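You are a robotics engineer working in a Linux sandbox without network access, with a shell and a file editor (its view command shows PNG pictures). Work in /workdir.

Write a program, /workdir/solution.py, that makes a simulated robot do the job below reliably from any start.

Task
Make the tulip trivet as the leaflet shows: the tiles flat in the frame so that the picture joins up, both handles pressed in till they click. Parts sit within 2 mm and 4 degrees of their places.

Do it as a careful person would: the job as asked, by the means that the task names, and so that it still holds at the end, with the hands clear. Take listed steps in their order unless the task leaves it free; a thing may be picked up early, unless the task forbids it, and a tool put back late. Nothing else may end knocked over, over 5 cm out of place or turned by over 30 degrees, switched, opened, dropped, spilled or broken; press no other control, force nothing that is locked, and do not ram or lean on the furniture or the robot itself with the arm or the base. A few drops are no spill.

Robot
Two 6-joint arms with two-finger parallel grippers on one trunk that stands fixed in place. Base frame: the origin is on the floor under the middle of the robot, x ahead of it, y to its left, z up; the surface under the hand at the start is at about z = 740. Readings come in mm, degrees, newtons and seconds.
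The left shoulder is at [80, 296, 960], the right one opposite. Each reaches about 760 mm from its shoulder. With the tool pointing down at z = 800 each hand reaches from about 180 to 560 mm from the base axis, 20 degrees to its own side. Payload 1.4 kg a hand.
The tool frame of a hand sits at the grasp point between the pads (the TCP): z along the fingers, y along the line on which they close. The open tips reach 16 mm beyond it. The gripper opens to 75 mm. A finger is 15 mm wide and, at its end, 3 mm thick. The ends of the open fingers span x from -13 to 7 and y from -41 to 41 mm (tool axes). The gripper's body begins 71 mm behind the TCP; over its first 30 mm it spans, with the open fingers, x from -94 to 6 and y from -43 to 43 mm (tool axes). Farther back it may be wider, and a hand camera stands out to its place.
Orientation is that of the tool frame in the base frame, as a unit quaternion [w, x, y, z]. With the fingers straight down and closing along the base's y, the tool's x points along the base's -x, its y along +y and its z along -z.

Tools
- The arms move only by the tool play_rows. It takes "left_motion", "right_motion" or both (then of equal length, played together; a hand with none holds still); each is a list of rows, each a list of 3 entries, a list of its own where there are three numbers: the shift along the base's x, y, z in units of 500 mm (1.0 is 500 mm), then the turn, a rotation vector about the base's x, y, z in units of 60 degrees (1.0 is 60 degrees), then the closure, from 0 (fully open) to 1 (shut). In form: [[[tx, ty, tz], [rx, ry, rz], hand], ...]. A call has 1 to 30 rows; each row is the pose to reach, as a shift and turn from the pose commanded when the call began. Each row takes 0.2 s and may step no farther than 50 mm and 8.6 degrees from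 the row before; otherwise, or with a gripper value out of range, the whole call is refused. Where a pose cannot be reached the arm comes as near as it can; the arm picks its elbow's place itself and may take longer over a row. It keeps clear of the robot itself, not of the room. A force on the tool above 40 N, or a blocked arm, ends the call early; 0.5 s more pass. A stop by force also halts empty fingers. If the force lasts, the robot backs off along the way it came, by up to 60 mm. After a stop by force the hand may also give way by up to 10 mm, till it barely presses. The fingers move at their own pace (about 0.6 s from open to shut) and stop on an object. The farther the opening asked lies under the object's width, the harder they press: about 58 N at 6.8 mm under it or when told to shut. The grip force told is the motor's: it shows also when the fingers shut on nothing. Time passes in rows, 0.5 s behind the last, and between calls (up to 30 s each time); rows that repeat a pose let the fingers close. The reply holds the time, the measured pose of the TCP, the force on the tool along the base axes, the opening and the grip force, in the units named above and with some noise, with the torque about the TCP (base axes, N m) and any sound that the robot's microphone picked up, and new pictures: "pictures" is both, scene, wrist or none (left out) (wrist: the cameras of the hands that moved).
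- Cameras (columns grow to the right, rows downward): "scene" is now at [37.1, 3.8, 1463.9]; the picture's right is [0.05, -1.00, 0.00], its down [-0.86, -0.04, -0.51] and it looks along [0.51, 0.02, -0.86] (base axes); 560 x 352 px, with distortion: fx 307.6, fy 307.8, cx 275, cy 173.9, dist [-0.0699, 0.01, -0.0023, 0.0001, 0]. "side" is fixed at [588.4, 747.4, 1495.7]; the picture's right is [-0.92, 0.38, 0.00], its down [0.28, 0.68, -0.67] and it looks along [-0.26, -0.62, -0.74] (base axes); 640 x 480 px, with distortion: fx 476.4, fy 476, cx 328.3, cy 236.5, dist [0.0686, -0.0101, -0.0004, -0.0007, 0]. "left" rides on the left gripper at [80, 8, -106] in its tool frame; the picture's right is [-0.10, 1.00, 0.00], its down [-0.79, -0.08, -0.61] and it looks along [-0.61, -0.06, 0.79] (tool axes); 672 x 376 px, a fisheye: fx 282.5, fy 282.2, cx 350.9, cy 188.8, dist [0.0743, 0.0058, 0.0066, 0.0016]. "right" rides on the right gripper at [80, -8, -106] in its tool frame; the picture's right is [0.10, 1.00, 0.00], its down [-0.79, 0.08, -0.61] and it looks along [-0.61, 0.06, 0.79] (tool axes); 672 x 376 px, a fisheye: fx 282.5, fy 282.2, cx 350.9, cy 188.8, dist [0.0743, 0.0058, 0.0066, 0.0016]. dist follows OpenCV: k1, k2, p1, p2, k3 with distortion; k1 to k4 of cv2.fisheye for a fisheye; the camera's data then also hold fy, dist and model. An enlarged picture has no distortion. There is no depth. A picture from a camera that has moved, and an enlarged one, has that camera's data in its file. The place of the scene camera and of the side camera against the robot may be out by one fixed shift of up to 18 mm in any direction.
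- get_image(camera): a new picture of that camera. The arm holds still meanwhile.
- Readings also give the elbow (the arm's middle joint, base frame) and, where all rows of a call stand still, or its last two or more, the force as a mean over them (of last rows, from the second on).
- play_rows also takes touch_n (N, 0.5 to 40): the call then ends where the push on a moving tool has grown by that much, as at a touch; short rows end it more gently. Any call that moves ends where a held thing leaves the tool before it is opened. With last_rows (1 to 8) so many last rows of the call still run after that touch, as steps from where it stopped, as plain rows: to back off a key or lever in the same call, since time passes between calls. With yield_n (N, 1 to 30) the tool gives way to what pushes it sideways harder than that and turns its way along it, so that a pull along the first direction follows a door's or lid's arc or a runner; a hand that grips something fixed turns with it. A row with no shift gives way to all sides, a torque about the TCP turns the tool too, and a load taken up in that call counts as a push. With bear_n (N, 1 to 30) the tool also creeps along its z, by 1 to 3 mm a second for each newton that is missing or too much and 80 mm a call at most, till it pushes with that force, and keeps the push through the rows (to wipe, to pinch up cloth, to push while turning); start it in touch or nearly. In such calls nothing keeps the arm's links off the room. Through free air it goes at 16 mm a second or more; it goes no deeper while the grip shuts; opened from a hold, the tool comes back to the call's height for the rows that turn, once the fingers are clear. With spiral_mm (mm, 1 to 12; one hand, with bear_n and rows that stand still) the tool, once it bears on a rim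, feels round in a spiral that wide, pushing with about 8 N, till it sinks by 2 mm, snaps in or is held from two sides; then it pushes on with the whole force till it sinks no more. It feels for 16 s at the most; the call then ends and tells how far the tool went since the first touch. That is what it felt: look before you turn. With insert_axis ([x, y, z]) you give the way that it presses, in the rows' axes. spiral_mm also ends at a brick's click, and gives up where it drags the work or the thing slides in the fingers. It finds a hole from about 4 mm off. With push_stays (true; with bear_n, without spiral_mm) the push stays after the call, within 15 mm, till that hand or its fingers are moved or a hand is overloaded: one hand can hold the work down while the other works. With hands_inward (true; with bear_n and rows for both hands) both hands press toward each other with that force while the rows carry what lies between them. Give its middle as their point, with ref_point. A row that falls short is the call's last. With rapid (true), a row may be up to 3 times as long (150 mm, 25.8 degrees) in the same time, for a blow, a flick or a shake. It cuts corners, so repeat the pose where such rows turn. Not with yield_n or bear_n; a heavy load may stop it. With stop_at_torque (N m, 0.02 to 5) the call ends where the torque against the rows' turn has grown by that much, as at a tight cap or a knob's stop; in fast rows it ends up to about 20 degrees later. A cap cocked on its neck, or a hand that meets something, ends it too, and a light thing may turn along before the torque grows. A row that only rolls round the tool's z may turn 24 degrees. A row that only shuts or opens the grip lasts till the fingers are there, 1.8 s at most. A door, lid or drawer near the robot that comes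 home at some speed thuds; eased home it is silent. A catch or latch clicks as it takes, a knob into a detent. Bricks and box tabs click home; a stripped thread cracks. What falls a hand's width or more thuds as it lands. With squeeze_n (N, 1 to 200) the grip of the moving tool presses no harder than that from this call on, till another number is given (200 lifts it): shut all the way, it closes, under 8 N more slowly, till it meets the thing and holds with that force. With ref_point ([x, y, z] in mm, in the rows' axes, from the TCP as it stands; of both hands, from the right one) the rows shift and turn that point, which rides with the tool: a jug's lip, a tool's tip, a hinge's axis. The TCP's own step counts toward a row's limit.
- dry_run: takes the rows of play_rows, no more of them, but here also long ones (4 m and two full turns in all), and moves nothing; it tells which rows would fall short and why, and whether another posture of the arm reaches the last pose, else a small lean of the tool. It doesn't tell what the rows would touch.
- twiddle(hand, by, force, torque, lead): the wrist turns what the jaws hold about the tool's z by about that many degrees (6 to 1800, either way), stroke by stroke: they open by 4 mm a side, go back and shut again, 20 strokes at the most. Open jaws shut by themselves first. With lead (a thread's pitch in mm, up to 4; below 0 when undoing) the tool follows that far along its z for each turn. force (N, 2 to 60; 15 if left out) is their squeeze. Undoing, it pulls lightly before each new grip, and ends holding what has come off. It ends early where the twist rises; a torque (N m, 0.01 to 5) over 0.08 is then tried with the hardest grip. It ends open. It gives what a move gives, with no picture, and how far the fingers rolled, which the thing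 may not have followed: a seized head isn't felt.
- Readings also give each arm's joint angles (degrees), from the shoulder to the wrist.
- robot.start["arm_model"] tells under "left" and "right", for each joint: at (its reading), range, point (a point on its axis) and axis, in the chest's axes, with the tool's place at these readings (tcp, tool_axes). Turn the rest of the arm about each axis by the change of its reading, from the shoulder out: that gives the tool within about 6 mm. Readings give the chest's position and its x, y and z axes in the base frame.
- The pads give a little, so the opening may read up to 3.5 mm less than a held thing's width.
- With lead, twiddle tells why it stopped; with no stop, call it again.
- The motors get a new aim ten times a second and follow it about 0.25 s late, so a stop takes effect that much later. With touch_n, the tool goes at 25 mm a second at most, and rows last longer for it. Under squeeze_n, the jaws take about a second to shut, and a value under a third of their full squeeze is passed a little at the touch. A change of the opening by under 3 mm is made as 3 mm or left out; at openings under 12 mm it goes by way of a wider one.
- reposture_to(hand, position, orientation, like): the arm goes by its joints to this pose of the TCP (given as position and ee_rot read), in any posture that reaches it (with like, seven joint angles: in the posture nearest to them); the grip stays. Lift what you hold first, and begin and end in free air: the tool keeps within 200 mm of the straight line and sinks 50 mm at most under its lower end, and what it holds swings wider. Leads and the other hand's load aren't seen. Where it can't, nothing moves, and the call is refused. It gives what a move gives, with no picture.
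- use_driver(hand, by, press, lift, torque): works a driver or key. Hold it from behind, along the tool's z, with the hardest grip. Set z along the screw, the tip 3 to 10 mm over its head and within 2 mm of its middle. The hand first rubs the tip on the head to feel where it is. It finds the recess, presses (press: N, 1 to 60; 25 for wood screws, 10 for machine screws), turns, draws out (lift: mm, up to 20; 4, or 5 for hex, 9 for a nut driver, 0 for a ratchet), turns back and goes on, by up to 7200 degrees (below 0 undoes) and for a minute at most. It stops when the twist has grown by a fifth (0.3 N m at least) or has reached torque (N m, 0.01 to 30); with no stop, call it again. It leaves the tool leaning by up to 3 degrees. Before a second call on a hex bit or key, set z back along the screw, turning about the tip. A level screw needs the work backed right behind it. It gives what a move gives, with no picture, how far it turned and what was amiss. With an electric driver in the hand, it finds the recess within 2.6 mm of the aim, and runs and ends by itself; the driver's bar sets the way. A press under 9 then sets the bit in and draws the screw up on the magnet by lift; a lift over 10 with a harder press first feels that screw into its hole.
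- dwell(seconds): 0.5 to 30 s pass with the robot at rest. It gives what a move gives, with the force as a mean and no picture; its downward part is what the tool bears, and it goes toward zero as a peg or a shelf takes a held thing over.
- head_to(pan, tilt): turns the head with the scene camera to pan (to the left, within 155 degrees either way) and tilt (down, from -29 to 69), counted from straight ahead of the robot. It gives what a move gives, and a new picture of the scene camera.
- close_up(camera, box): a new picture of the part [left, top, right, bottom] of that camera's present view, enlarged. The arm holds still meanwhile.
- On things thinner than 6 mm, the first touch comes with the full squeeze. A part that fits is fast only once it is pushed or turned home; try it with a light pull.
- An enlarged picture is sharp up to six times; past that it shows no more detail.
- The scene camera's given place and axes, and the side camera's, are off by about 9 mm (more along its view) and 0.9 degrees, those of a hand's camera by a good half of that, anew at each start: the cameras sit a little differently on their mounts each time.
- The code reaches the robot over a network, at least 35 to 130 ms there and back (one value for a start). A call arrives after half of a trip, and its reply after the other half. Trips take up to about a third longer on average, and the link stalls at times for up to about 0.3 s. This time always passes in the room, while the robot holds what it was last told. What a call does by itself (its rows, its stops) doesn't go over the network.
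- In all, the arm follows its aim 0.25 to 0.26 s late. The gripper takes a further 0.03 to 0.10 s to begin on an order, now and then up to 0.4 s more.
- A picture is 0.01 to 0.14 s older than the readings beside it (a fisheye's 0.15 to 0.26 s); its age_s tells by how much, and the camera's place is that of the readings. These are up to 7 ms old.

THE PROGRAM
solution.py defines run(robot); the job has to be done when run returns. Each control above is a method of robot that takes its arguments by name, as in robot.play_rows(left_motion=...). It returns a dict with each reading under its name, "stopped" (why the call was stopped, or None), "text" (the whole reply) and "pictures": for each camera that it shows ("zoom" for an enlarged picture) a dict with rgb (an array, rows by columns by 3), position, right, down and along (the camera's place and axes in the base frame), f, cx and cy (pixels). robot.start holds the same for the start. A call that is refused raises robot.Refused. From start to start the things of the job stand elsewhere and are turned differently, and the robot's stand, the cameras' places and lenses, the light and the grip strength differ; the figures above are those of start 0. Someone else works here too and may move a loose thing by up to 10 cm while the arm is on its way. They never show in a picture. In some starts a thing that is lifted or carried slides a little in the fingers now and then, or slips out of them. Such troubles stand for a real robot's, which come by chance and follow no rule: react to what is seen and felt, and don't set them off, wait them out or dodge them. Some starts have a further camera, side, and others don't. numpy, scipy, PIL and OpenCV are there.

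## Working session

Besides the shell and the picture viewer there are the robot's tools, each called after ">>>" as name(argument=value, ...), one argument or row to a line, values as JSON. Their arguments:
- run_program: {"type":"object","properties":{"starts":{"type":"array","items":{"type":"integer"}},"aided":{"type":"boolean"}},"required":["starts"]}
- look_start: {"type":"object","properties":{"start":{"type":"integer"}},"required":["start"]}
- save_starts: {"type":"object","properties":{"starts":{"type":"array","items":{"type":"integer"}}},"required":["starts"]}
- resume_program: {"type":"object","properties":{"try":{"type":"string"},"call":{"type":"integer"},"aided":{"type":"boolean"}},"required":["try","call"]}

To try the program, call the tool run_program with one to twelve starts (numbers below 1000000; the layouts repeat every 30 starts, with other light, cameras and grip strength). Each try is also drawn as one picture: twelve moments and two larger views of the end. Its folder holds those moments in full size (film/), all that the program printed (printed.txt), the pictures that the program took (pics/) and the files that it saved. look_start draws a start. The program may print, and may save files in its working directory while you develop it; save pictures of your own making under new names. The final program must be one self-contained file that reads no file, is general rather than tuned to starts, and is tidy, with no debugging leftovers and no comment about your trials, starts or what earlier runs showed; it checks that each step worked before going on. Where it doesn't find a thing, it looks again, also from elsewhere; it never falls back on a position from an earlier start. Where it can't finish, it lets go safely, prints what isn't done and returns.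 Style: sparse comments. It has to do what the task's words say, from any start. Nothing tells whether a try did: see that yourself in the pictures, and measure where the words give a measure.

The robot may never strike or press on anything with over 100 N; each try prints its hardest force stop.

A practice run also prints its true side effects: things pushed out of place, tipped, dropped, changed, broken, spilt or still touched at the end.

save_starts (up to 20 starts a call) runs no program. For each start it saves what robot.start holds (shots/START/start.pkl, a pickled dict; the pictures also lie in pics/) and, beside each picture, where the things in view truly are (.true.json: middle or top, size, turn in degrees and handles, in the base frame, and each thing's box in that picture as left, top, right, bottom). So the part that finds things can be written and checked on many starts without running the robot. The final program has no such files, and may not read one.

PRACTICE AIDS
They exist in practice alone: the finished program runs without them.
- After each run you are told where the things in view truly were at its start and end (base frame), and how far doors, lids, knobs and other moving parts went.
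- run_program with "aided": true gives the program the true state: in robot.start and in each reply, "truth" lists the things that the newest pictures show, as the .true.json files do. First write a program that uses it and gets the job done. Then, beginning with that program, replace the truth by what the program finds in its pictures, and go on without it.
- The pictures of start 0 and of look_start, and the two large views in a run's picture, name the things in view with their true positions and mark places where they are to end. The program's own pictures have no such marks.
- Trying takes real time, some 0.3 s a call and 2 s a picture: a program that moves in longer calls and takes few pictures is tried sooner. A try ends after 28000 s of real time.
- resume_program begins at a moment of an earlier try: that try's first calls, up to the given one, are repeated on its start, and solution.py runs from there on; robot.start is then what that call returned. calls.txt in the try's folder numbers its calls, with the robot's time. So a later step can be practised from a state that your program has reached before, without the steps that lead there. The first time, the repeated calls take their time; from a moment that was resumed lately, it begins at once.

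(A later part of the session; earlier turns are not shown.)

```bash
cd /workdir && cat src/site.py src/plan.py src/handle.py
```

```text
# ---------------------------------------------------------------- keeping clear

MAP_LOW, MAP_SIZE = np.array([-420, -780]), (840, 1560)


def box_skin(low, high, step):
    axes = [np.linspace(a, b, int((b - a) / step) + 2) for a, b in zip(low, high)]
    pts = np.stack(np.meshgrid(*axes), -1).reshape(-1, 3)
    return pts[((pts == low) | (pts == high)).any(1)]


def finger_section(z):
    """How far a finger reaches back, and how thick it is."""
    return (np.interp(z, [-60, -25.75, 1.35, 13.7, 15.2, 15.9], [-75, -40.1, -16.2, -5.5, -3.4, 0.0]),
            np.interp(z, [-60, -44.8, -11.4, 0.15, 15.9], [28, 22, 7.7, 5.6, 2.8]))


def finger_skin():
    levels = np.array([15.9, 15.2, 13.7, 11.5, 9, 6, 3, 0, -4, -9, -15, -22, -30, -40, -50, -60])
    return np.array([[x, y, z] for z, back, thick in zip(levels, *finger_section(levels))
                     for x in np.linspace(back, 6.85, 7) for y in (0, thick)])


FINGER_SKIN = finger_skin()
BODY_SKIN = np.concatenate([box_skin((-98, -50, -101), (10, 50, -66), 16), box_skin((-102, -58, -200), (14, 58, -101), 24),
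                            box_skin((52, -42, -142), (114, 42, -86), 16)])
TILE_SKIN = box_skin((-TILE_HALF, -TILE_HALF, -TILE_THICK), (TILE_HALF, TILE_HALF, 0), 1.4)
BALL = unit(box_skin((-1, -1, -1), (1, 1, 1), 0.9))
HANDLE_SKIN = np.concatenate([(SPINE[:, None] + SPINE_RADIUS[:, None, None] * BALL).reshape(-1, 3)] +
                             [(COLLARS[:, None] + r * ring(30) + z * UP).reshape(-1, 3) for r, z in ((7, 0), (5, 0), (5.5, 2.5))])
LEAFLET_SKIN = np.array([[x, y, np.clip(x * SHEET_UP[2] / SHEET_UP[0] + 10, 10, 270)] for x in range(-4, 200, 3) for y in range(-216, 217, 3)])


def skin_of(name):
    return HANDLE_SKIN if name in HANDLES else TILE_SKIN if name in TILES else LEAFLET_SKIN


def gripper_skin(opening):
    return np.concatenate([finger_points(FINGER_SKIN, opening, 1), finger_points(FINGER_SKIN, opening, -1), BODY_SKIN])


def fixed_heights():
    x, y = np.meshgrid(*(np.arange(n) + low for n, low in zip(MAP_SIZE, MAP_LOW)), indexing='ij')
    heights = np.full(MAP_SIZE, TABLE, np.float32)
    heights[(np.abs(x) <= BOARD[0]) & (np.abs(y) <= BOARD[1])] = 0.0
    heights[(np.abs(np.abs(x) - FRAME[0] + 4) <= 13) & (np.abs(np.abs(y) - FRAME[1] + 4) <= 13)] = 9.0
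    heights[(np.abs(x) <= FRAME[0]) & (np.abs(y) <= FRAME[1])] = FRAME_TOP
    for cx, cy in HOLDERS_AT:
        heights[(np.abs(x - cx) <= HOLDER[0]) & (np.abs(y - cy) <= HOLDER[1])] = HOLDER_TOP
    return heights


FIXED_HEIGHTS = fixed_heights()


def cells(pts):
    return tuple(np.clip(np.rint(pts[:, :2] - MAP_LOW).astype(int), 0, np.subtract(MAP_SIZE, 1)).T)


def relief(parts, without, *spreads):
    """Height maps of everything but one part, with each thing widened by so many mm."""
    heights = FIXED_HEIGHTS.copy()
    for name, T in parts.items():
        if name != without:
            pts = apply(T, skin_of(name))
            np.maximum.at(heights, cells(pts), pts[:, 2])
    return [cv2.dilate(heights, cv2.getStructuringElement(cv2.MORPH_ELLIPSE, (2 * s + 1,) * 2)) for s in spreads]


def clearance(heights, T, skin):
    pts = apply(T, skin)
    return float((pts[:, 2] - heights[cells(pts)]).min())


def way_out(T):
    """The direction nearest to up in which open fingers leave what is between them."""
    return unit(UP - T[:3, 1] * T[2, 1])


def crowding(maps, T, opening):
    """Zero where the gripper has room at this pose and on its way in, infinite where it has none."""
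    skin = gripper_skin(opening)
    for heights, cost in zip(maps, (0.0, 1.0, 3.0)):
        if all(clearance(heights, shifted(T, d * way_out(T)), skin) > 0.4 for d in (0, 7, 18)):
            return cost
    return np.inf


def apart(a, b):
    return cKDTree(a).query(b)[0].min()


def grippers_apart(A, B):
    """The least distance between two grippers, each given as (pose, opening)."""
    return apart(*(apply(T, gripper_skin(opening)) for T, opening in (A, B)))


# ---------------------------------------------------------------- choosing grips

Plan = namedtuple('Plan', 'cost arm grip opening rest')
SPREADS, STAND_OFF = (7, 4, 2), 42.0
BITE, HOVER, TILE_LET_GO = 5.0, 7.5, 61.0
PAD = np.array([0.5, 0.0, 13.5])
RESTS = [(290.0, y) for y in (0.0, 90.0, -90.0, 180.0, -180.0)]


def tile_grip(side, lean, slide):
    """The tool in a tile's axes: the fingertips take the upper half of two opposite faces."""
    R = ry(-lean) @ DOWN
    return pose(rz(90 * side)) @ pose(R, [slide - (R @ PAD)[0], 0, -BITE - (FINGER @ R.T)[:, 2].min()])


TILE_GRIPS = [((abs(lean - 5) / 20) ** 3 + (slide / 9) ** 2, tile_grip(side, lean, slide), slide)
              for side in range(4) for lean in range(-30, 51, 10) for slide in (0, 8, -8, 16, -16)]


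def hover_of(name):
    return shifted(seat_of(name), HOVER * UP)


def reach_cost(arm, T):
    """The strain of a pose and of the way in to it; a hand that is over it already is favoured."""
    cost, above = arm.strain(T), shifted(T, STAND_OFF * way_out(T))
    return cost + arm.strain(above, 1.0) / 4 + min(rows_between(arm.pose, above) / 5, 1.0) if cost < np.inf else cost


def pick_cost(arm, T, opening, maps):
    cost = reach_cost(arm, T)
    return cost + crowding(maps, T, opening) if cost < np.inf else cost


def put_cost(arm, T, opening, maps):
    cost = arm.strain(T)
    if cost == np.inf:
        return cost
    return cost + max(72 - arm.rough_aim(T)[2], 0) / 16 + crowding(maps[1:], T, opening)


def free_rests(arm, maps):
    """Level poses on the bare table, with room for the fingers all round."""
    spots = [apply(arm.base, [x, y, 0])[:2] for x, y in RESTS]
    area = box_skin((-48, -48, 1), (48, 48, 2), 5.0)
    spots = [p for p in spots if clearance(maps[0], pose(None, [*p, TABLE]), area) > 0]
    return [pose(rz(yaw), [*p, TABLE]) for p in spots[:3] for yaw in range(-180, 180, 20)]


def set_down(name, T, grip, tip):
    """A part's pose just over the table, tipped about the line on which the fingers close."""
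    R = rot(tip * (T @ grip)[:3, 1]) @ T[:3, :3]
    lowest = min((skin_of(name) @ R[2]).min(), (apply(grip, FINGER_SKIN) @ R[2]).min())
    return pose(R, [T[0, 3], T[1, 3], TABLE + 1.5 - lowest])


def plan_rest(name, picks, rests, maps, opening):
    """The cheapest of the picks that can put a part down in one of the (cost, pose) rests."""
    best = Plan(np.inf, None, None, None, None)
    for tip in (0, 12, -12, 24, -24):
        for pick in picks:
            for later, T in rests:
                cost = pick.cost + later + 3.0 + abs(tip) / 6
                if cost < best.cost:
                    rest = set_down(name, T, pick.grip, tip)
                    cost += put_cost(pick.arm, rest @ pick.grip, opening, maps)
                    if cost < best.cost:
                        best = pick._replace(cost=cost, rest=rest)
    return best


def tile_rests(name, arms, maps):
    """(cost, pose) of rests, by how easily the tile goes from there to its seat."""
    lasts = [(cost + put_cost(arm, hover_of(name) @ grip, TILE_LET_GO, maps), arm, grip)
             for arm in arms for cost, grip, slide in TILE_GRIPS if slide == 0]
    lasts = sorted((last for last in lasts if last[0] < np.inf), key=lambda last: last[0])[:14]
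    rests = [shifted(T, TILE_THICK * UP) for T in free_rests(arms[0], maps)]
    return sorted(((min([cost + arm.strain(T @ grip) for cost, arm, grip in lasts] + [12.0]), T) for T in rests), key=lambda r: r[0])


def plan_tile(name, parts, arms, aside=False):
    """How to take a tile to its seat, or, where no one grip does both, to a rest on the table first."""
    maps = relief(parts, name, *SPREADS)
    picks = [Plan(cost + extra + pick_cost(arm, parts[name] @ grip, opening, maps), arm, grip, opening, None)
             for arm in arms for cost, grip, _ in TILE_GRIPS for opening, extra in ((67.0, 0.0), (60.0, 1.2))]
    picks = sorted((p for p in picks if p.cost < np.inf), key=lambda p: p.cost)
    plans = [p._replace(cost=p.cost + put_cost(p.arm, hover_of(name) @ p.grip, TILE_LET_GO, maps)) for p in picks if not aside]
    if picks and min([p.cost for p in plans] + [np.inf]) > picks[0].cost + 3.0:
        plans.append(plan_rest(name, picks[:25], tile_rests(name, arms, maps), maps, TILE_LET_GO))
    return min((p for p in plans if p.cost < np.inf), key=lambda p: p.cost, default=None)


# ---------------------------------------------------------------- choosing grips on handles
# A handle that lies is taken from above; the other hand then takes it over by its bar, in line with the pins.

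TUBE_OPENING, TUBE_LET_GO, TUBE_BITE = 24.0, 15.0, 5.5
TUBE_PLACES = [(cost, np.array(point) * [s, 1, 1], np.array(along) * [s, 1, 1]) for s in (1, -1) for cost, point, along in (
    (0.0, (2, 0, 0), (1, 0, 0)), (0.3, (19, 0, 0), (1, 0, 0)), (0.9, (28.5, 0, -3.5), (0.7, 0, -0.7)), (1.3, (32, 0, -16), (0, 0, 1)))]
MEETINGS = [(x, y) for x in (300.0, 345.0) for y in (0.0, 70.0, -70.0)]


@functools.cache
def pinch(lean, bite):
    """The tool on a tube that runs along x, with the fingertips so far past the tube's middle."""
    R = ry(-lean) @ DOWN
    pad = FINGER_SKIN[FINGER_SKIN[:, 1] == 0] @ R.T
    z = -bite - pad[:, 2].min()
    chord = pad[np.abs(pad[:, 2] + z) < 1.6, 0]
    return pose(R, [-(chord.min() + chord.max()) / 2, 0, z])


BAR_GRIPS = [((slide / 9) ** 2 + (lean / 30) ** 2, pose(None, [slide, 0, 0]) @ pinch(lean, 7.0))
             for slide in (0, 6, -6, 10, -10, 14, -14) for lean in (0, 15, 30)]


def handle_picks(name, T, arms, maps, own, places=TUBE_PLACES, leans=(0, 20, -20, 35, 45)):
    """Plans for taking a handle by its tube from above, cheapest first."""
    picks = []
    for extra, point, along in places:
        p, d = apply(T, point), T[:3, :3] @ along
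        raised = shifted(T, np.clip(FIXED_HEIGHTS[cells(p[None])][0] + TUBE - p[2], 0, 3.0) * UP)
        for flip, lean in itertools.product((0, 180), leans) if abs(d[2]) < 0.7 else ():
            tool = pose(rz(np.degrees(np.arctan2(d[1], d[0])) + flip), apply(raised, point)) @ pinch(lean, TUBE_BITE)
            costs = [(reach_cost(arm, tool), arm) for arm in arms]
            if min(cost for cost, _ in costs) == np.inf or clearance(maps[0], tool, BODY_SKIN) < 3.0:
                continue
            for tight, heights, opening in ((0.0, maps[0], TUBE_OPENING), (0.8, maps[1], TUBE_OPENING), (1.6, maps[1], 18.0), (3.5, maps[2], 16.0)):
                lack = max(-clearance(m, shifted(tool, k * way_out(tool)), gripper_skin(opening)) for m in (heights, own) for k in (0, 8))
                if lack < TUBE_BITE - 2.4:
                    grip = inv(raised) @ shifted(tool, max(lack - 1.6, 0) * UP)
                    picks += [Plan(cost + extra + tight + (abs(lean - 5) / 25) ** 3 + abs(d[2]), arm, grip, opening, None)
                              for cost, arm in costs if cost < np.inf]
                    break
    return sorted(picks, key=lambda p: p.cost)


def best_seat(arm, grip, seats, maps):
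    """(cost, seat) for pressing a handle in with this grip."""
    if grip[2, 2] > -0.72 or abs(grip[2, 1]) > 0.45 or abs((grip @ [*PAD, 1])[0]) > 19:
        return np.inf, None
    return min(((put_cost(arm, seat @ turn @ grip, TUBE_OPENING, maps) + 4 * abs(grip[2, 1]), seat @ turn)
                for seat in seats for turn in (np.eye(4), FLIP)), key=lambda s: s[0])


def plan_meeting(giver, grip, taker, takes, maps):
    """(cost, the handle's pose, the taker's grip) for a hand-over low above the table."""
    best = (np.inf, None, None)
    for turn in (np.eye(4), FLIP):
        for cost, take in takes:
            take = turn @ take
            if cost > best[0] or grip[:3, 2] @ take[:3, 2] > 0.45 or grippers_apart((grip, TUBE_LET_GO), (take, TUBE_OPENING)) < 6.0:
                continue
            across = unit(grip[:3, 2] - take[:3, 2]) * (1 if giver.hand == 'right' else -1)
            up = -unit(grip[:3, 2] + take[:3, 2])
            for place, yaw, lean in itertools.product(MEETINGS, range(-40, 41, 20), (0, 20)):
                H = pose(rz(yaw) @ ry(-lean) @ [np.cross(across, up), across, up], [*apply(giver.base, [*place, 0])[:2], TABLE + 58])
                total = cost + (abs(yaw) + lean + abs(place[1]) / 3) / 100 + giver.strain(H @ grip, 8.0)
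                total += taker.strain(H @ take, 8.0) if total < best[0] else 0
                if total < best[0] and min(clearance(maps[0], H @ T, gripper_skin(TUBE_OPENING)) for T in (grip, take)) > 15:
                    best = (total, H, take) if clearance(maps[0], H, HANDLE_SKIN) > 8 else best
            break
    return best


def bar_takes(arm, seats, maps):
    takes = [(cost + best_seat(arm, grip, seats, maps)[0], grip) for cost, grip in BAR_GRIPS]
    return sorted((take for take in takes if take[0] < np.inf), key=lambda take: take[0])


def lying(T):
    """How a handle lies once it is let go on the table."""
    pins = -T[:3, 2] + 0.01 * T[:3, 1]
    R = rz(np.degrees(np.arctan2(pins[1], pins[0])) - 90) @ rx(97)
    middle = apply(T, HANDLE_MIDDLE) - R @ HANDLE_MIDDLE
    return pose(R, [middle[0], middle[1], TABLE + TUBE])


def plan_handle(name, parts, arms, seats, aside=False):
    """How to take a handle to one of the seats, or to a rest on the table first."""
    T, maps = parts[name], relief(parts, name, *SPREADS)
    takes, known = {arm: bar_takes(arm, seats, maps) for arm in arms}, {}

    def onward(pick):
        key = (pick.arm, *np.round(pick.grip[:3] / [0.3, 0.3, 0.3, 6]).ravel())
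        if key not in known:
            taker = arms[1 - arms.index(pick.arm)]
            known[key] = min(best_seat(pick.arm, pick.grip, seats, maps)[0] + abs(apply(pick.grip, PAD)[0]) / 8,
                             2.0 + plan_meeting(pick.arm, pick.grip, taker, takes[taker], maps)[0])
        return pick.cost + known[key]

    picks = handle_picks(name, T, arms, maps, relief({name: T}, None, 2)[0])
    best = Plan(np.inf, None, None, None, None)
    for pick in picks:
        if pick.cost < best.cost and not aside:
            best = min(best, pick._replace(cost=onward(pick)), key=lambda p: p.cost)
    if picks and best.cost > picks[0].cost + 6.0:
        rests = [R @ pose(T[:3, :3], -T[:3, :3] @ HANDLE_MIDDLE) for R in free_rests(arms[0], maps)]
        rests = [(min([12.0] + [onward(p) for p in handle_picks(name, lying(R), arms, maps, maps[2], TUBE_PLACES[2::4], (0,))]), R) for R in rests]
        best = min(best, plan_rest(name, picks[:15], rests, maps, TUBE_OPENING), key=lambda p: p.cost)
    return best if best.cost < np.inf else None


def plan_watch(arm, seat, other, maps):
    """A pose from which a hand's camera sees a seat's handle from the side, clear of the other arm."""
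    best = (np.inf, None)
    for side, turn, lean, distance in itertools.product((1, -1), (0, 15, 30, 45), (20, 35), (110, 150, 190, 240)):
        R = rz(side * (90 - turn))
        T = pose(R @ ry(-lean) @ DOWN, [*(seat[:3, 3] - distance * R[:, 0])[:2], 68.0])
        cost = arm.strain(T, 8.0) + (turn / 35) ** 2 + distance / 90
        if cost < best[0] and clearance(maps[0], T, gripper_skin(75)) > 15:
            if other.parked or grippers_apart((T, 75), (other.pose, 25)) > 40 and apart(arm.links(T), other.links(other.pose)) > 150:
                best = (cost, T)
    return best[1]


# ---------------------------------------------------------------- seeing handles
# Handle axes: origin in the middle of the bar, x along it, z away from the pins.

HANDLES = ('first handle', 'second handle')
TUBE, BEND, COLLAR, COLLAR_Z, PIN, PIN_Z = 3.55, 12.0, 7.0, -28.0, 2.3, -37.5
HANDLE_MIDDLE = np.array([0.0, 0.0, -17.0])
COLLARS = np.array([[HOLE_X, 0, COLLAR_Z], [-HOLE_X, 0, COLLAR_Z]])
PIN_TIPS = np.array([[HOLE_X, 0, PIN_Z], [-HOLE_X, 0, PIN_Z]])
HANDLE_SEATS = [pose(None, [0, y, FRAME_TOP - COLLAR_Z]) for y in (HOLE_Y, -HOLE_Y)]
FLIP = pose(rz(180))


def ring(count):
    a = np.arange(count) * 2 * np.pi / count
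    return np.stack([np.cos(a), np.sin(a), 0 * a], 1)


def handle_spine():
    """Points along the middle of the tube and the pins, their tangents and radii."""
    a = np.radians(np.arange(5, 90, 10))
    half = [([x, 0, 0], [1, 0, 0], TUBE) for x in np.arange(1.0, HOLE_X - BEND, 2.0)]
    half += [([HOLE_X - BEND + BEND * s, 0, BEND * (c - 1)], [c, 0, -s], TUBE) for s, c in zip(np.sin(a), np.cos(a))]
    half += [([HOLE_X, 0, z], [0, 0, -1], TUBE) for z in np.arange(-BEND - 1, COLLAR_Z + 3.5, -2.0)]
    half += [([HOLE_X, 0, z], [0, 0, -1], PIN) for z in np.linspace(COLLAR_Z - 1, PIN_Z + PIN, 5)]
    c, t, r = (np.array(v, float) for v in zip(*half))
    return np.concatenate([c, c * [-1, 1, 1]]), np.concatenate([t, t * [-1, 1, 1]]), np.tile(r, 2)


SPINE, SPINE_DIR, SPINE_RADIUS = handle_spine()
RIMS, RIM_DIR = (COLLARS[:, None] + COLLAR * ring(20)).reshape(-1, 3), np.tile(np.cross(UP, ring(20)), (2, 1))


def handle_outline(eye):
    """Points, tangents and outward directions of the handle's silhouette."""
    across, off_rim = unit(np.cross(SPINE_DIR, SPINE - eye)), unit(np.cross(RIM_DIR, RIMS - eye))
    pts = [SPINE + across * SPINE_RADIUS[:, None], SPINE - across * SPINE_RADIUS[:, None], RIMS, RIMS]
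    outs = [across, -across, off_rim, -off_rim]
    for ball in PIN_TIPS + PIN * UP:
        side = unit(np.cross(UP, ball - eye))
        outs.append(unit(unit(np.cross(side, ball - eye)) + np.outer([-0.8, -0.25, 0.25, 0.8], side)))
        pts.append(ball + PIN * outs[-1])
    pts, outs = np.concatenate(pts), np.concatenate(outs)
    rays = unit(pts + 0.3 * outs - eye)
    spine = SPINE - eye
    clear = ((spine ** 2).sum(1) - (rays @ spine.T) ** 2 > SPINE_RADIUS ** 2).all(1)
    for c in COLLARS:
        for rise in (0.0, 1.0, 2.0, 3.0):
            hit = eye + rays * (c[2] + rise - eye[2]) / (rays[:, 2:] + 1e-9)
            clear &= np.linalg.norm((hit - c)[:, :2], axis=1) > COLLAR - 0.65 * rise
        x, y, z = (eye + rays * (rays @ (c - eye))[:, None] - c).T
        clear &= (np.abs(z - 1.5) > 1.5) | (np.hypot(x, y) > COLLAR - 0.65 * z)
    return pts[clear], unit(np.cross(outs, rays))[clear], outs[clear]


def brassiness(rgb):
    r, g, b = np.moveaxis(np.log(rgb + 6.0), -1, 0)
    return 0.3 * r + 0.7 * g - b - 1.5 * np.maximum(g - r + 0.1, 0)


def off_brass(rgb):
    tint = -np.diff(cv2.GaussianBlur(brassiness(rgb), (7, 1), 1.0), axis=1)
    return tint if rgb.shape[1] > 22 else np.sqrt(np.maximum(tint, 0) * changing(rgb))


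def edge_on(view, T):
    return abs(unit(view.T[:3, 3] - T[:3, 3]) @ T[:3, 1]) < 0.3


def fit_handle(view, T, reaches=(4.0, 2.5, 1.5, 1.0, 0.7), sure=(10.0, 20.0)):
    """Refines a handle's pose on its outline (reaches in mm); gives the pose, the share and the length found.

    Seen edge-on, its height and the slope of its bar hardly show; they stay as they are.
    """
    prior = (T, stiffness_of(*sure) + edge_on(view, T) * stiffness_of((99, 99, 0.03), (99, 0.03, 99), T[:3, :3]))
    for reach in reaches:
        eye = apply(inv(T), view.T[:3, 3])
        pts, dirs, outs = handle_outline(eye)
        seen = view.sees(view.project(pts, T))
        if seen.sum() < 20:
            return prior[0], 0.0, 0.0
        scale = view.f[0] / np.linalg.norm(eye - HANDLE_MIDDLE)
        uv, nor, strength = find_edges(view, T, pts[seen], dirs[seen], outs[seen], max(1.5, reach * scale), off_brass, 0.5 * scale)
        weight = np.clip(strength / 0.04 - 0.3, 0, 1)
        T, misfit, _ = settle(T, [(view, pts[seen], uv, nor / scale, weight)], max(0.3, reach / 3), prior, HANDLE_MIDDLE, 3)
    found = weight * (np.abs(misfit) < max(0.55, 0.7 / scale))
    return T, float(found.mean()), float(2 * found.sum())


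def brass_map(rgb, seen, step):
    """How likely each cell of a top view is to be thin and brass, from -1 to 1."""
    brass = brassiness(cv2.GaussianBlur(rgb, (0, 0), 0.7))
    brass = np.where(seen, brass, np.median(brass[seen])).astype(np.float32)
    brass = cv2.morphologyEx(brass, cv2.MORPH_TOPHAT, np.ones((int(10 / step) * 2 + 1,) * 2, np.uint8))
    return (np.clip(brass / 0.2 - 1.2, -1, 1) * seen).astype(np.float32)


def handle_pattern(R, sight, step, half):
    spine = (SPINE - HANDLE_MIDDLE) @ R.T
    at = (spine[:, :2] - spine[:, 2:] * sight[:2] / sight[2]) / step + half
    pattern = np.zeros((2 * half + 1,) * 2, np.float32)
    for (i, j), r in zip(at, SPINE_RADIUS):
        cv2.circle(pattern, (int(j * 4), int(i * 4)), int(r / step * 4), 1.0, -1, cv2.LINE_8, 2)
    return pattern - 0.2 * (cv2.dilate(pattern, np.ones((5, 5), np.uint8)) - pattern)


LIES = [rx(97), rx(70), rx(125), ry(20) @ rx(95), ry(-20) @ rx(95), np.eye(3)]


def best_handle(view, starts):
    return max((fit_handle(view, T, sure=((15.0, 15.0, 4.0), 20.0)) for T in starts), key=lambda f: f[1] * f[2])


def look_alikes(view, T):
    """Poses with nearly the same outline: tipped a little, or mirrored in depth."""
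    middle = apply(T, HANDLE_MIDDLE)
    sight = unit(middle - view.T[:3, 3])
    turns = [T[:3, :3] @ rot(w) for w in ((0, 0, 0), (18, 0, 0), (-18, 0, 0), (0, 0, 12), (0, 0, -12))]
    turns.append((np.eye(3) - 2 * np.outer(sight, sight)) @ T[:3, :3] @ np.diag([1, -1, 1]))
    return [pose(R, middle - R @ HANDLE_MIDDLE) for R in turns]


def identify_handle(view, point, radius, count=7):
    """(share of the outline found, pose) of the handle near a point, whichever way it lies."""
    step, half = 1.5, 34
    xs = np.arange(-half - int(radius / step), half + int(radius / step) + 1) * step
    rgb, seen = top_view(view, pose(None, point), xs, xs)
    if seen.mean() < 0.2:
        return 0.0, None
    brass, rough = brass_map(rgb, seen, step), []
    for lie in LIES:
        tries = []
        for yaw in range(0, 360, 10):
            R = rz(yaw) @ lie
            match = cv2.matchTemplate(brass, handle_pattern(R, point - view.T[:3, 3], step, half), cv2.TM_CCORR)
            _, score, _, (j, i) = cv2.minMaxLoc(match)
            rise = 24.0 - point[2] if lie is LIES[-1] else 0.0
            sight = point - view.T[:3, 3]
            tries.append((score, pose(R, point + [xs[i + half], xs[j + half], 0] + sight * rise / sight[2] - R @ HANDLE_MIDDLE)))
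        rough += sorted(tries, key=lambda t: -t[0])[:2]
    rough.sort(key=lambda t: -t[0])
    if rough[0][0] < 40:
        return 0.0, None
    best = best_handle(view, [T for _, T in rough[:count]])
    for _ in range(2):
        T, before = best[0], best[1] * best[2]
        best = max(best, best_handle(view, look_alikes(view, T)), key=lambda f: f[1] * f[2])
        if best[1] * best[2] < 1.1 * before:
            break
    return best[1], best[0]


def middle_of(name, T):
    return apply(T, HANDLE_MIDDLE if name in HANDLES else [0, 0, -TILE_THICK / 2])


def find_handles(views, tiles, count):
    """Poses of up to so many handles that the views show."""
    z, step, half = 5.0, 2.5, 19
    image, have, xs, ys = table_map(views, z, step)
    brass = brass_map(image, have, step)
    x, y = np.meshgrid(xs, ys, indexing='ij')
    for T in tiles:
        brass[np.hypot(x - T[0, 3], y - T[1, 3]) < 26] = -0.5
    brass = np.pad(brass, half)
    score = np.max([cv2.matchTemplate(brass, handle_pattern(rz(yaw) @ lie, np.array([1, 0, -1.6]), step, half), cv2.TM_CCORR)
                    for yaw in range(0, 360, 15) for lie in (LIES[0], LIES[-1])], 0)
    found = []
    for i, j in peaks(score + 20, 6, 21):
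        point = np.array([xs[i], ys[j], z])
        share, T = identify_handle(best_view(views, point), point, 18)
        if share > 0.45 and all(np.linalg.norm(apply(T, HANDLE_MIDDLE) - apply(M, HANDLE_MIDDLE)) > 25 for _, M in found):
            found.append((share, T))
        if sum(share > 0.7 for share, _ in found) >= count:
            break
    return sorted(found, key=lambda f: -f[0])[:count]
```

>>> run_program(
  starts=[0,4],
  aided=true,
)

```text
start 0: the program ran to its end; ended at 143 s after 75 calls; force stops 0; side effects: trivet frame is still touched; trivet handle is still touched; picture: runs/019_start0/film.png
truly, at the start (base frame, mm): yellow tulip tile middle [594.0, -252.0, 754.0], turned 151.0 degrees; red tulip tile middle [403.0, 259.0, 758.0], turned 159.0 degrees; purple tulip tile middle [450.0, 463.0, 755.0], turned -138.0 degrees; two-leaf tile middle [432.0, -180.0, 758.0], turned 104.0 degrees; stem tile middle [588.0, -51.0, 754.0], turned -90.0 degrees; one-leaf tile middle [523.0, 285.0, 758.0], turned 0.0 degrees; brass handle middle [444.0, 399.0, 773.0], turned 89.0 degrees; brass handle middle [458.0, -298.0, 756.0], turned -79.0 degrees; trivet frame middle [478.0, 80.0, 760.0], turned -90.0 degrees; kit board middle [478.0, 80.0, 752.0], turned -90.0 degrees
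truly, at the end (base frame, mm): yellow tulip tile middle [594.0, -252.0, 754.0], turned 151.0 degrees; red tulip tile middle [403.0, 259.0, 758.0], turned 159.0 degrees; purple tulip tile middle [450.0, 463.0, 755.0], turned -138.0 degrees; two-leaf tile middle [432.0, -180.0, 758.0], turned 104.0 degrees; stem tile middle [588.0, -51.0, 754.0], turned -90.0 degrees; one-leaf tile middle [523.0, 285.0, 758.0], turned 0.0 degrees; brass handle middle [499.0, 172.0, 868.0], turned 83.0 degrees; brass handle middle [458.0, -301.0, 754.0], turned -89.0 degrees; trivet frame middle [489.0, 76.0, 810.0], turned -96.0 degrees; kit board middle [478.0, 80.0, 752.0], turned -90.0 degrees; leaflet middle [745.0, 140.0, 873.0], turned -95.0 degrees
Setback the first handle is not where it was
Setback the first handle is not where it was
Setback the first handle is not where it was
End: calls 75 real 158 cpu 22

start 4: the program ran to its end; ended at 241 s after 137 calls; force stops 0; side effects: trivet handle is still touched; picture: runs/019_start4/film.png
truly, at the start (base frame, mm): yellow tulip tile middle [547.0, -307.0, 758.0], turned -34.0 degrees; red tulip tile middle [399.0, 227.0, 758.0], turned 107.0 degrees; purple tulip tile middle [362.0, 329.0, 754.0], turned 119.0 degrees; two-leaf tile middle [592.0, -400.0, 753.0], turned -155.0 degrees; stem tile middle [523.0, -230.0, 758.0], turned 180.0 degrees; one-leaf tile middle [557.0, 166.0, 758.0], turned 133.0 degrees; brass handle middle [495.0, 355.0, 754.0], turned 76.0 degrees; brass handle middle [415.0, -270.0, 759.0], turned 10.0 degrees; trivet frame middle [478.0, -20.0, 760.0], turned -90.0 degrees; kit board middle [478.0, -20.0, 752.0], turned -90.0 degrees; leaflet middle [733.0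, 72.0, 873.0], turned -94.0 degrees
truly, at the end (base frame, mm): yellow tulip tile middle [547.0, -307.0, 758.0], turned -34.0 degrees; red tulip tile middle [399.0, 227.0, 758.0], turned 107.0 degrees; purple tulip tile middle [362.0, 329.0, 754.0], turned 119.0 degrees; two-leaf tile middle [592.0, -401.0, 753.0], turned -155.0 degrees; stem tile middle [523.0, -230.0, 758.0], turned -180.0 degrees; one-leaf tile middle [557.0, 166.0, 758.0], turned 133.0 degrees; brass handle middle [477.0, -129.0, 787.0], turned 90.0 degrees; brass handle middle [261.0, -13.0, 746.0], turned 35.0 degrees; trivet frame middle [477.0, -19.0, 764.0], turned -90.0 degrees; kit board middle [478.0, -20.0, 752.0], turned -90.0 degrees; leaflet middle [733.0, 72.0, 873.0], turned -94.0 degrees
Setback the first handle cannot be set in as it is held
Setback stopped in row 6 (right hand): the arm was blocked; the commanded pose is now the measured one
Setback the first handle is not where it was
End: calls 137 real 272 cpu 25
```

```bash
cd /workdir && for s in 0 4; do echo == $s; grep -v '  go \|  kit ' runs/019_start$s/log.txt | cut -c1-260; done
```

```text
== 0
  5   0 survey {'leafle': ([174.0, 65.0, -13.0], 0), 'yellow': ([121.0, -333.0, 1.0], 16), 'red tu': ([-75.0, 179.0, 10.0], 1), 'purple': ([-29.0, 383.0, 8.0], 16), 'two-le': ([-46.0, -260.0, 9.0], 1), 'one-le': ([44.0, 205.0, 10.0], 0), 'stem': ([113.0, -131.
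  8   0   mount left 0.94 [-2.93 -4.8 3.2] [0.05 -0.20 0.12]
 12   4   errors left [-0.92 -0.30 0.80 5.3 0.18 -0.11 12.0 -15.8 -3.2 0.92 0.42 0.83 -0.44 -0.10 -0.38 0.06 0.03 -0.25 -0.06]
 16   4   mount right 0.88 [-4.2 -6.0 5.1] [-0.02 0.16 -0.61]
 20   8   errors right [-0.30 -0.17 0.20 -2.27 -0.09 -0.91 -22.6 -19.6 0.87 1.19 0.44 0.92 -0.46 -0.31 0.22 0.71 0.03 -0.20 0.12]
 20   8 plan first handle left 1.05 24.00 lean 0.00 [0.12 -0.01 -3.1] False
 24  10   spot left first handle 1.00 189.47 True [0.27 0.86 -0.00] [-0.58 0.01 0.47]
 24  10 plan first handle left 0.08 24.00 lean 0.00 [0.12 0.02 -3.1] False
 27  12   spot left first handle 0.92 174.00 True [0.28 -0.04 -0.00] [0.27 -0.00 -0.13]
 27  12   at grip [-0.71 0.82 -2.12] [-0.61 0.03 0.37]
 30  14   spot left first handle 0.93 183.18 True [-0.21 -0.06 -0.00] [0.06 0.00 0.06]
 30  14   at grip [0.78 -1.04 0.62] [-0.19 -0.25 0.02]
 31  14   gripped 6.40 58.20
 34  16   spot left first handle 1.00 94.00 True [-0.29 -1.16 -0.00] [1.83 -0.02 0.39]
 40  19   spot right first handle 0.96 247.20 False [-1.06 -1.25 0.34] [1.76 0.61 -0.18]
 42  21   spot left first handle 0.94 88.00 True [0.95 1.10 0.03] [-1.50 -0.02 0.10]
 42  21   at hover [-0.89 2.11 5.2] [0.28 0.47 -0.10] [-13.2 46.9 73.4 54.1 -1.84 13.7]
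 46  23   spot right first handle 0.98 253.87 False [0.35 -1.16 -0.47] [0.70 0.12 -0.29]
 48  25   spot left first handle 0.91 86.00 True [-0.11 1.18 0.02] [-0.58 -0.01 0.49]
 48  25   at hover [-0.11 0.25 -1.49] [0.21 0.07 0.27] [-13.3 47.2 74.3 52.5 -1.96 14.0]
 50  25   press 8 [-0.39 0.05 0.46] [0.08 0.30 -0.18] [-0.80 0.10 6.3] [0.01 0.07 0.03]
 52  27   spot right first handle 0.80 202.55 False [0.87 1.04 0.50] [-3.4 0.81 2.28]
 52  27   seen [0.48 1.09 0.96] [-3.3 1.11 2.09]
 53  27   press 14 [0.36 1.40 -0.98] [-3.2 1.22 2.09] [0.70 -1.00 12.5] [0.06 0.11 0.02]
 54  27   press 18 [0.16 1.03 -2.27] [-3.2 1.22 2.09] [-2.30 0.60 15.8] [0.01 0.07 -0.01]
 56  29   spot right first handle 0.74 186.12 False [0.04 -0.47 3.1] [1.88 -0.36 -0.95]
 56  29   seen [0.20 0.55 0.78] [-1.31 0.85 1.15]
 57  29   press 22 [0.29 0.83 -0.31] [-1.32 0.85 1.15] [1.30 0.10 20.4] [0.00 0.11 0.05]
 58  29   press 26 [-1.23 0.24 -3.1] [-1.42 1.19 1.16] [1.70 -0.80 23.7] [0.07 0.14 0.00]
 60  31   spot right first handle 0.82 192.84 False [1.30 -1.35 3.4] [4.6 -0.90 -1.15]
 60  31   seen [0.07 -1.10 0.33] [3.1 0.26 0.04]
 61  31   press 29 [-0.42 -1.30 -0.88] [3.1 0.49 0.03] [0.80 -1.00 27.1] [0.08 0.12 0.02]
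 62  31   press 32 [-1.31 -0.99 -3.7] [3.2 0.71 0.02] [2.80 -1.90 29.1] [0.09 0.18 0.04]
 63  31   press 35 [-2.30 -1.27 -11.0] [3.4 1.17 0.11] [3.2 -2.00 31.4] [0.13 0.20 0.00]
 65  33   spot right first handle 0.32 90.39 False [1.48 -3.6 0.13] [-25.5 -1.81 -4.0]
 65  33 Setback the first handle is not where it was
 67  33   reply play_rows None left hand out of reach, approached as far as the arm can: row 11 (row 11: the arm would meet the other arm; short by 3.0 mm and 2.0 degrees) left joints allow a turn about the tool's z of: [0.0, -130.0] None None
 68  33   reply play_rows None left hand out of reach, approached as far as the arm can: row 1 (row 1: the arm would meet the other arm; short by 12.0 mm and 6.0 degrees) left joints allow a turn about the tool's z of: [0.0, -130.0] None None
 70  35   spot left first handle 0.42 74.31 False [-12.2 -0.19 -10.0] [132.0 -30.3 6.1]
 70  35 Setback the first handle is not where it was
 72  35   reply play_rows None left hand out of reach, approached as far as the arm can: row 4 (row 4: the arm would meet the other arm; short by 12.0 mm and 5.0 degrees) left joints allow a turn about the tool's z of: [0.0, -140.0] None None
 73  35   reply play_rows None left hand out of reach, approached as far as the arm can: row 1 (row 1: the arm would meet the other arm; short by 13.0 mm and 6.0 degrees) left joints allow a turn about the tool's z of: [0.0, -140.0] None None
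 75  37   spot left first handle 0.49 102.84 True [85.4 -29.9 -94.6] [14.7 -3.0 -156.1]
 75  37 Setback the first handle is not where it was
 75  37 End: calls 75 real 158 cpu 22
== 4
  5   0 survey {'leafle': ([162.0, 100.0, -13.0], 0), 'yellow': ([69.0, -288.0, 9.0], 1), 'red tu': ([-78.0, 247.0, 9.0], 1), 'purple': ([-118.0, 348.0, 8.0], 15), 'one-le': ([79.0, 186.0, 10.0], 0), 'stem': ([46.0, -211.0, 8.0], 0), 'two-le': ([112.0, -380.0,
  8   0   mount left 0.96 [4.5 -0.93 -2.14] [-0.06 0.26 -0.13]
 12   4   errors left [-1.34 -0.38 0.37 0.35 1.49 -1.83 26.7 13.6 -1.02 1.05 0.41 0.83 -0.54 -0.04 -0.27 0.11 0.08 -0.12 -0.08]
 16   4   mount right 0.96 [3.1 -4.1 -5.0] [-0.24 -0.36 0.25]
 20   8   errors right [-0.15 -0.39 0.36 -0.27 -2.39 -2.69 16.9 17.3 -0.79 1.02 0.43 0.80 -0.42 -0.15 0.39 0.51 0.10 -0.20 0.04]
 20   8 plan first handle right 5.12 24.00 lean 0.00 [-17.2 -2.10 0.25] False
 24  10   spot right first handle 0.94 297.42 False [0.81 0.79 -0.04] [0.09 -0.30 -0.29]
 24  10 plan first handle right 4.15 24.00 lean 0.00 [-17.1 -1.69 0.19] False
 27  12   spot right first handle 0.95 270.87 False [-0.24 -0.13 -0.18] [0.38 0.39 -0.23]
 27  12   at grip [0.45 0.28 -0.55] [-0.14 -0.42 0.16]
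 28  12   gripped 8.10 53.70
 31  14   spot right first handle 0.99 234.92 False [-2.12 -0.64 1.51] [7.4 -0.75 6.4]
 34  16   spot right first handle 0.95 227.08 False [0.06 0.01 0.14] [0.40 0.27 -0.02]
 37  18   spot left first handle 0.90 132.00 True [-0.38 -0.02 0.36] [0.48 0.17 0.05]
 37  18   at meeting [-2.57 -0.20 -32.8] [-0.31 -0.19 -0.06] 32.70
 40  20   spot left first handle 0.85 127.68 True [-0.99 -0.01 0.90] [-0.33 0.16 0.23]
 40  20   at meeting [-0.79 -0.59 0.44] [0.26 -0.19 -0.40] 10.15
 41  20   gripped 6.30 53.80
 45  22   spot right first handle 0.97 254.56 False [1.28 -0.88 -1.92] [0.09 0.35 -0.19]
 47  24   spot left first handle 0.65 83.04 True [-3.3 -23.5 -20.1] [-21.0 94.3 -94.3]
 48  24 Setback the first handle cannot be set in as it is held
 52  26   spot left first handle 0.64 85.07 True [12.1 -1.40 6.7] [2.66 -138.2 -110.3]
 60  26 survey {'leafle': ([162.0, 100.0, -13.0], 0), 'yellow': ([70.0, -288.0, 9.0], 1), 'red tu': ([-78.0, 247.0, 9.0], 0), 'purple': ([-118.0, 348.0, 8.0], 15), 'one-le': ([79.0, 186.0, 10.0], 0), 'stem': ([46.0, -211.0, 8.0], 0), 'two-le': ([112.0, -380.0,
 60  26 plan first handle left 4.73 24.00 lean 20.00 [28.8 -1.29 -3.9] False
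 64  28   spot left first handle 0.94 272.00 False [1.99 2.03 -1.35] [1.55 1.42 -0.20]
 64  28 plan first handle left 3.72 24.00 lean 20.00 [28.8 -1.27 -4.0] False
 67  30   spot left first handle 0.92 220.00 False [0.19 -0.11 0.13] [1.29 0.12 -0.04]
 67  30   at grip [-0.52 -0.39 -0.02] [-1.14 -0.15 -0.24]
 68  30   gripped 6.30 53.70
 71  32   spot left first handle 0.89 198.00 False [-4.4 -0.22 1.80] [5.4 0.94 3.9]
 75  34   spot left first handle 0.93 203.63 False [-0.05 0.23 0.51] [-0.27 -0.05 0.27]
 79  36   spot right first handle 0.98 171.68 True [-0.68 -0.55 -0.22] [1.05 -0.49 0.56]
 79  36   at meeting [-2.99 3.7 -33.5] [-0.93 0.16 -0.63] 18.34
 82  38   spot right first handle 0.98 164.00 True [-0.12 -0.09 -0.04] [-0.38 0.21 -0.24]
 82  38   at meeting [-0.24 0.26 -1.42] [0.23 0.16 0.05] 10.16
 83  38   gripped 6.30 53.90
 87  40   spot left first handle 0.94 225.67 False [0.53 0.79 -1.27] [-0.45 -1.25 -0.09]
 89  42   spot right first handle 0.95 106.00 True [-0.34 0.43 0.47] [0.88 0.32 -0.39]
 96  45   spot left first handle 0.98 260.00 False [-0.87 0.32 1.56] [-1.73 0.09 0.14]
 98  47   spot right first handle 0.98 114.00 True [-0.00 -0.76 -0.00] [1.63 0.01 -0.57]
 98  47   at hover [-1.78 -0.45 7.5] [-0.36 0.38 -0.27] [21.5 42.2 81.0 44.5 -3.2 -19.1]
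102  49   spot left first handle 0.98 260.00 False [0.71 0.95 -0.60] [-1.39 0.05 0.65]
104  51   spot right first handle 1.00 118.00 True [-0.29 -0.87 -0.06] [1.39 0.05 -0.67]
104  51   at hover [1.27 -0.72 -0.35] [0.07 0.14 0.02] [21.3 42.6 82.1 42.4 -2.88 -18.8]
107  53   spot left first handle 0.98 260.00 False [-0.84 1.30 0.28] [-1.29 -0.15 0.44]
109  55   spot right first handle 0.95 110.00 True [0.65 -1.41 0.02] [1.16 -0.00 -0.67]
109  55   at hover [-1.46 -0.31 -0.42] [-0.12 0.19 -0.25] [21.4 42.4 82.5 42.4 -2.83 -18.9]
113  57   spot left first handle 0.98 260.00 False [-0.16 0.62 -0.76] [-1.06 0.17 0.45]
115  59   spot right first handle 0.95 114.00 True [0.38 -0.42 0.01] [0.99 0.00 -0.28]
115  59   at hover [0.66 -0.02 -1.39] [-0.39 0.39 0.40] [21.5 42.6 82.1 42.5 -2.98 -18.5]
117  59   press 8 [-0.15 -2.09 -0.55] [0.09 0.16 -0.59] [-3.7 -1.20 5.6] [-0.02 -0.07 -0.02]
119  61   spot left first handle 0.84 222.94 False [-0.17 3.3 2.13] [-0.98 -0.27 0.05]
119  61   seen [-0.32 1.22 1.58] [-0.89 -0.12 -0.54]
120  61   press 14 [-0.43 0.99 0.48] [-1.13 -0.12 -0.45] [-4.1 -1.70 12.6] [0.05 -0.10 -0.02]
121  61   press 18 [-1.14 0.79 -0.13] [-1.13 -0.01 -0.45] [-0.40 0.00 16.6] [0.05 -0.07 -0.02]
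123  63   spot left first handle 0.84 217.46 False [0.96 0.11 1.49] [-0.05 -0.20 0.50]
123  63   seen [-0.18 0.90 1.36] [-1.18 -0.21 0.05]
124  63   press 22 [0.02 0.99 -0.44] [-1.29 -0.21 0.04] [0.90 0.20 20.6] [-0.02 0.00 0.00]
125  63   press 26 [-1.51 0.67 -1.67] [-1.41 0.12 0.03] [-2.00 -0.20 24.6] [0.07 -0.22 0.02]
127  65   spot left first handle 0.85 211.87 False [1.83 1.85 2.20] [0.71 10.9 179.0]
127  65   seen [0.32 2.52 0.53] [0.50 8.7 179.1]
128  65   press 29 [-2.32 0.78 -4.1] [1.57 9.2 179.1] [-0.80 0.70 27.8] [0.05 -0.23 -0.04]
129  65   press 32 [-2.53 1.08 -5.2] [1.56 9.4 179.2] [0.40 0.00 31.2] [0.04 -0.22 0.01]
130  65   reply play_rows stopped in row 6 (right hand): the arm was blocked; the commanded pose is now the measured one right joints allow a turn about the tool's z of: [100.0, -140.0] stops so far: 1 stopped in row 6 (right hand): the arm was blocked; the co
130  65 Setback stopped in row 6 (right hand): the arm was blocked; the commanded pose is now the measured one
134  65   reply play_rows None right hand out of reach, approached as far as the arm can: row 8 (row 8: the arm would meet the other arm; short by 14.0 mm and 2.0 degrees) right joints allow a turn about the tool's z of: [100.0, 0.0] stops so far: 1 None None
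135  65   reply play_rows None right hand out of reach, approached as far as the arm can: row 1 (row 1: the arm would meet the other arm; short by 6.0 mm and 1.0 degrees) right joints allow a turn about the tool's z of: [100.0, 0.0] stops so far: 1 None None
137  67   spot right first handle 0.54 61.08 True [15.2 -5.8 -9.6] [-3.1 19.9 177.0]
137  67 Setback the first handle is not where it was
137  67 End: calls 137 real 272 cpu 25
```

View /workdir/runs/019_start0/film.png

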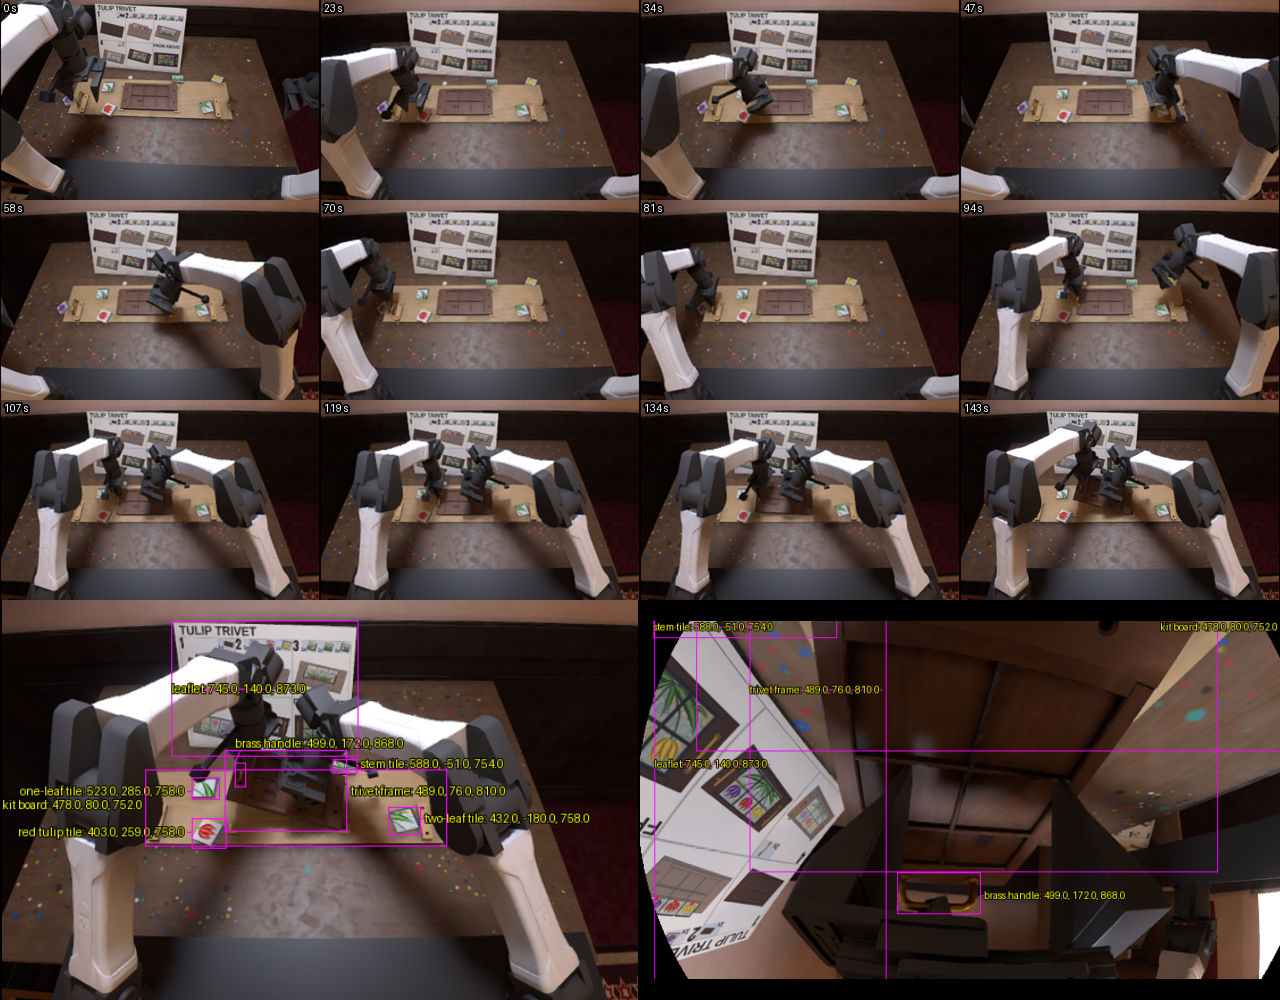

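```bash
cd /workdir && cat sk.py; cat runs/019_start0/calls.txt | sed -n 45,70p | cut -c1-250; ls runs/019_start0 runs/019_start0/pics | head -80
```

```text
exec(open('dev.py').read())
K=kept(sys.argv[1] if '_' in sys.argv[1] else int(sys.argv[1])); idx=list(map(int,sys.argv[2:])); ims=[]
for i in idx:
    k=K[i]
    if k['tag']=='handle':
        v=kview(k); s=2.6*282/v.f[0]; im=kdraw(k,s); c=(v.project(apply(k['T'],HANDLE_MIDDLE))*s).astype(int); im=cv2.copyMakeBorder(im,300,300,300,300,0)[c[1]+300-210:c[1]+300+210,c[0]+300-220:c[0]+300+220].copy()
        cv2.putText(im,'%d %.2f'%(i,k['share']),(5,20),0,0.6,(0,255,255),2); ims.append(im)
    else: ims.append(kdraw(k,1.0 if len(idx)>1 else 2))
mont(ims,'v/a.png',(3 if K[idx[0]]['tag']=='handle' else 2) if len(idx)>1 else 1)
45 107.0 s get_image
46 107.3 s close_up
47 107.5 s get_image
48 107.7 s close_up
49 110.2 s play_rows
50 112.2 s play_rows
51 112.3 s get_image
52 112.6 s close_up
53 114.9 s play_rows
54 117.0 s play_rows
55 117.1 s get_image
56 117.4 s close_up
57 119.5 s play_rows
58 121.5 s play_rows
59 121.7 s get_image
60 122.4 s close_up
61 124.5 s play_rows
62 126.3 s play_rows
63 128.1 s play_rows
64 128.2 s get_image
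65 128.6 s close_up
66 131.1 s play_rows
67 134.0 s play_rows
68 134.9 s play_rows
69 135.0 s get_image
70 136.5 s close_up
runs/019_start0:
calls.txt
film
film.png
kept.pkl
log.txt
pics
printed.txt
solution.py

runs/019_start0/pics:
000_left.json
000_left.png
000_right.json
000_right.png
000_scene.json
000_scene.png
000_side.json
000_side.png
002_scene.json
002_scene.png
003_zoom.json
003_zoom.png
004_zoom.json
004_zoom.png
005_zoom.json
005_zoom.png
008_left.json
008_left.png
009_zoom.json
009_zoom.png
011_left.json
011_left.png
015_left.json
015_left.png
020_right.json
020_right.png
021_zoom.json
021_zoom.png
024_right.json
024_right.png
027_right.json
027_right.png
032_left.json
032_left.png
033_zoom.json
033_zoom.png
036_left.json
036_left.png
037_zoom.json
037_zoom.png
039_left.json
039_left.png
040_zoom.json
040_zoom.png
044_left.json
044_left.png
045_zoom.json
045_zoom.png
048_left.json
048_left.png
052_right.json
052_right.png
053_zoom.json
053_zoom.png
055_left.json
055_left.png
056_zoom.json
056_zoom.png
060_right.json
060_right.png
061_zoom.json
061_zoom.png
062_left.json
062_left.png
063_zoom.json
063_zoom.png
066_right.json
066_right.png
067_zoom.json
```

```bash
cd /workdir && python3 sk.py 019_start0 22 26 28 30 32
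```

```text
(no output)
```

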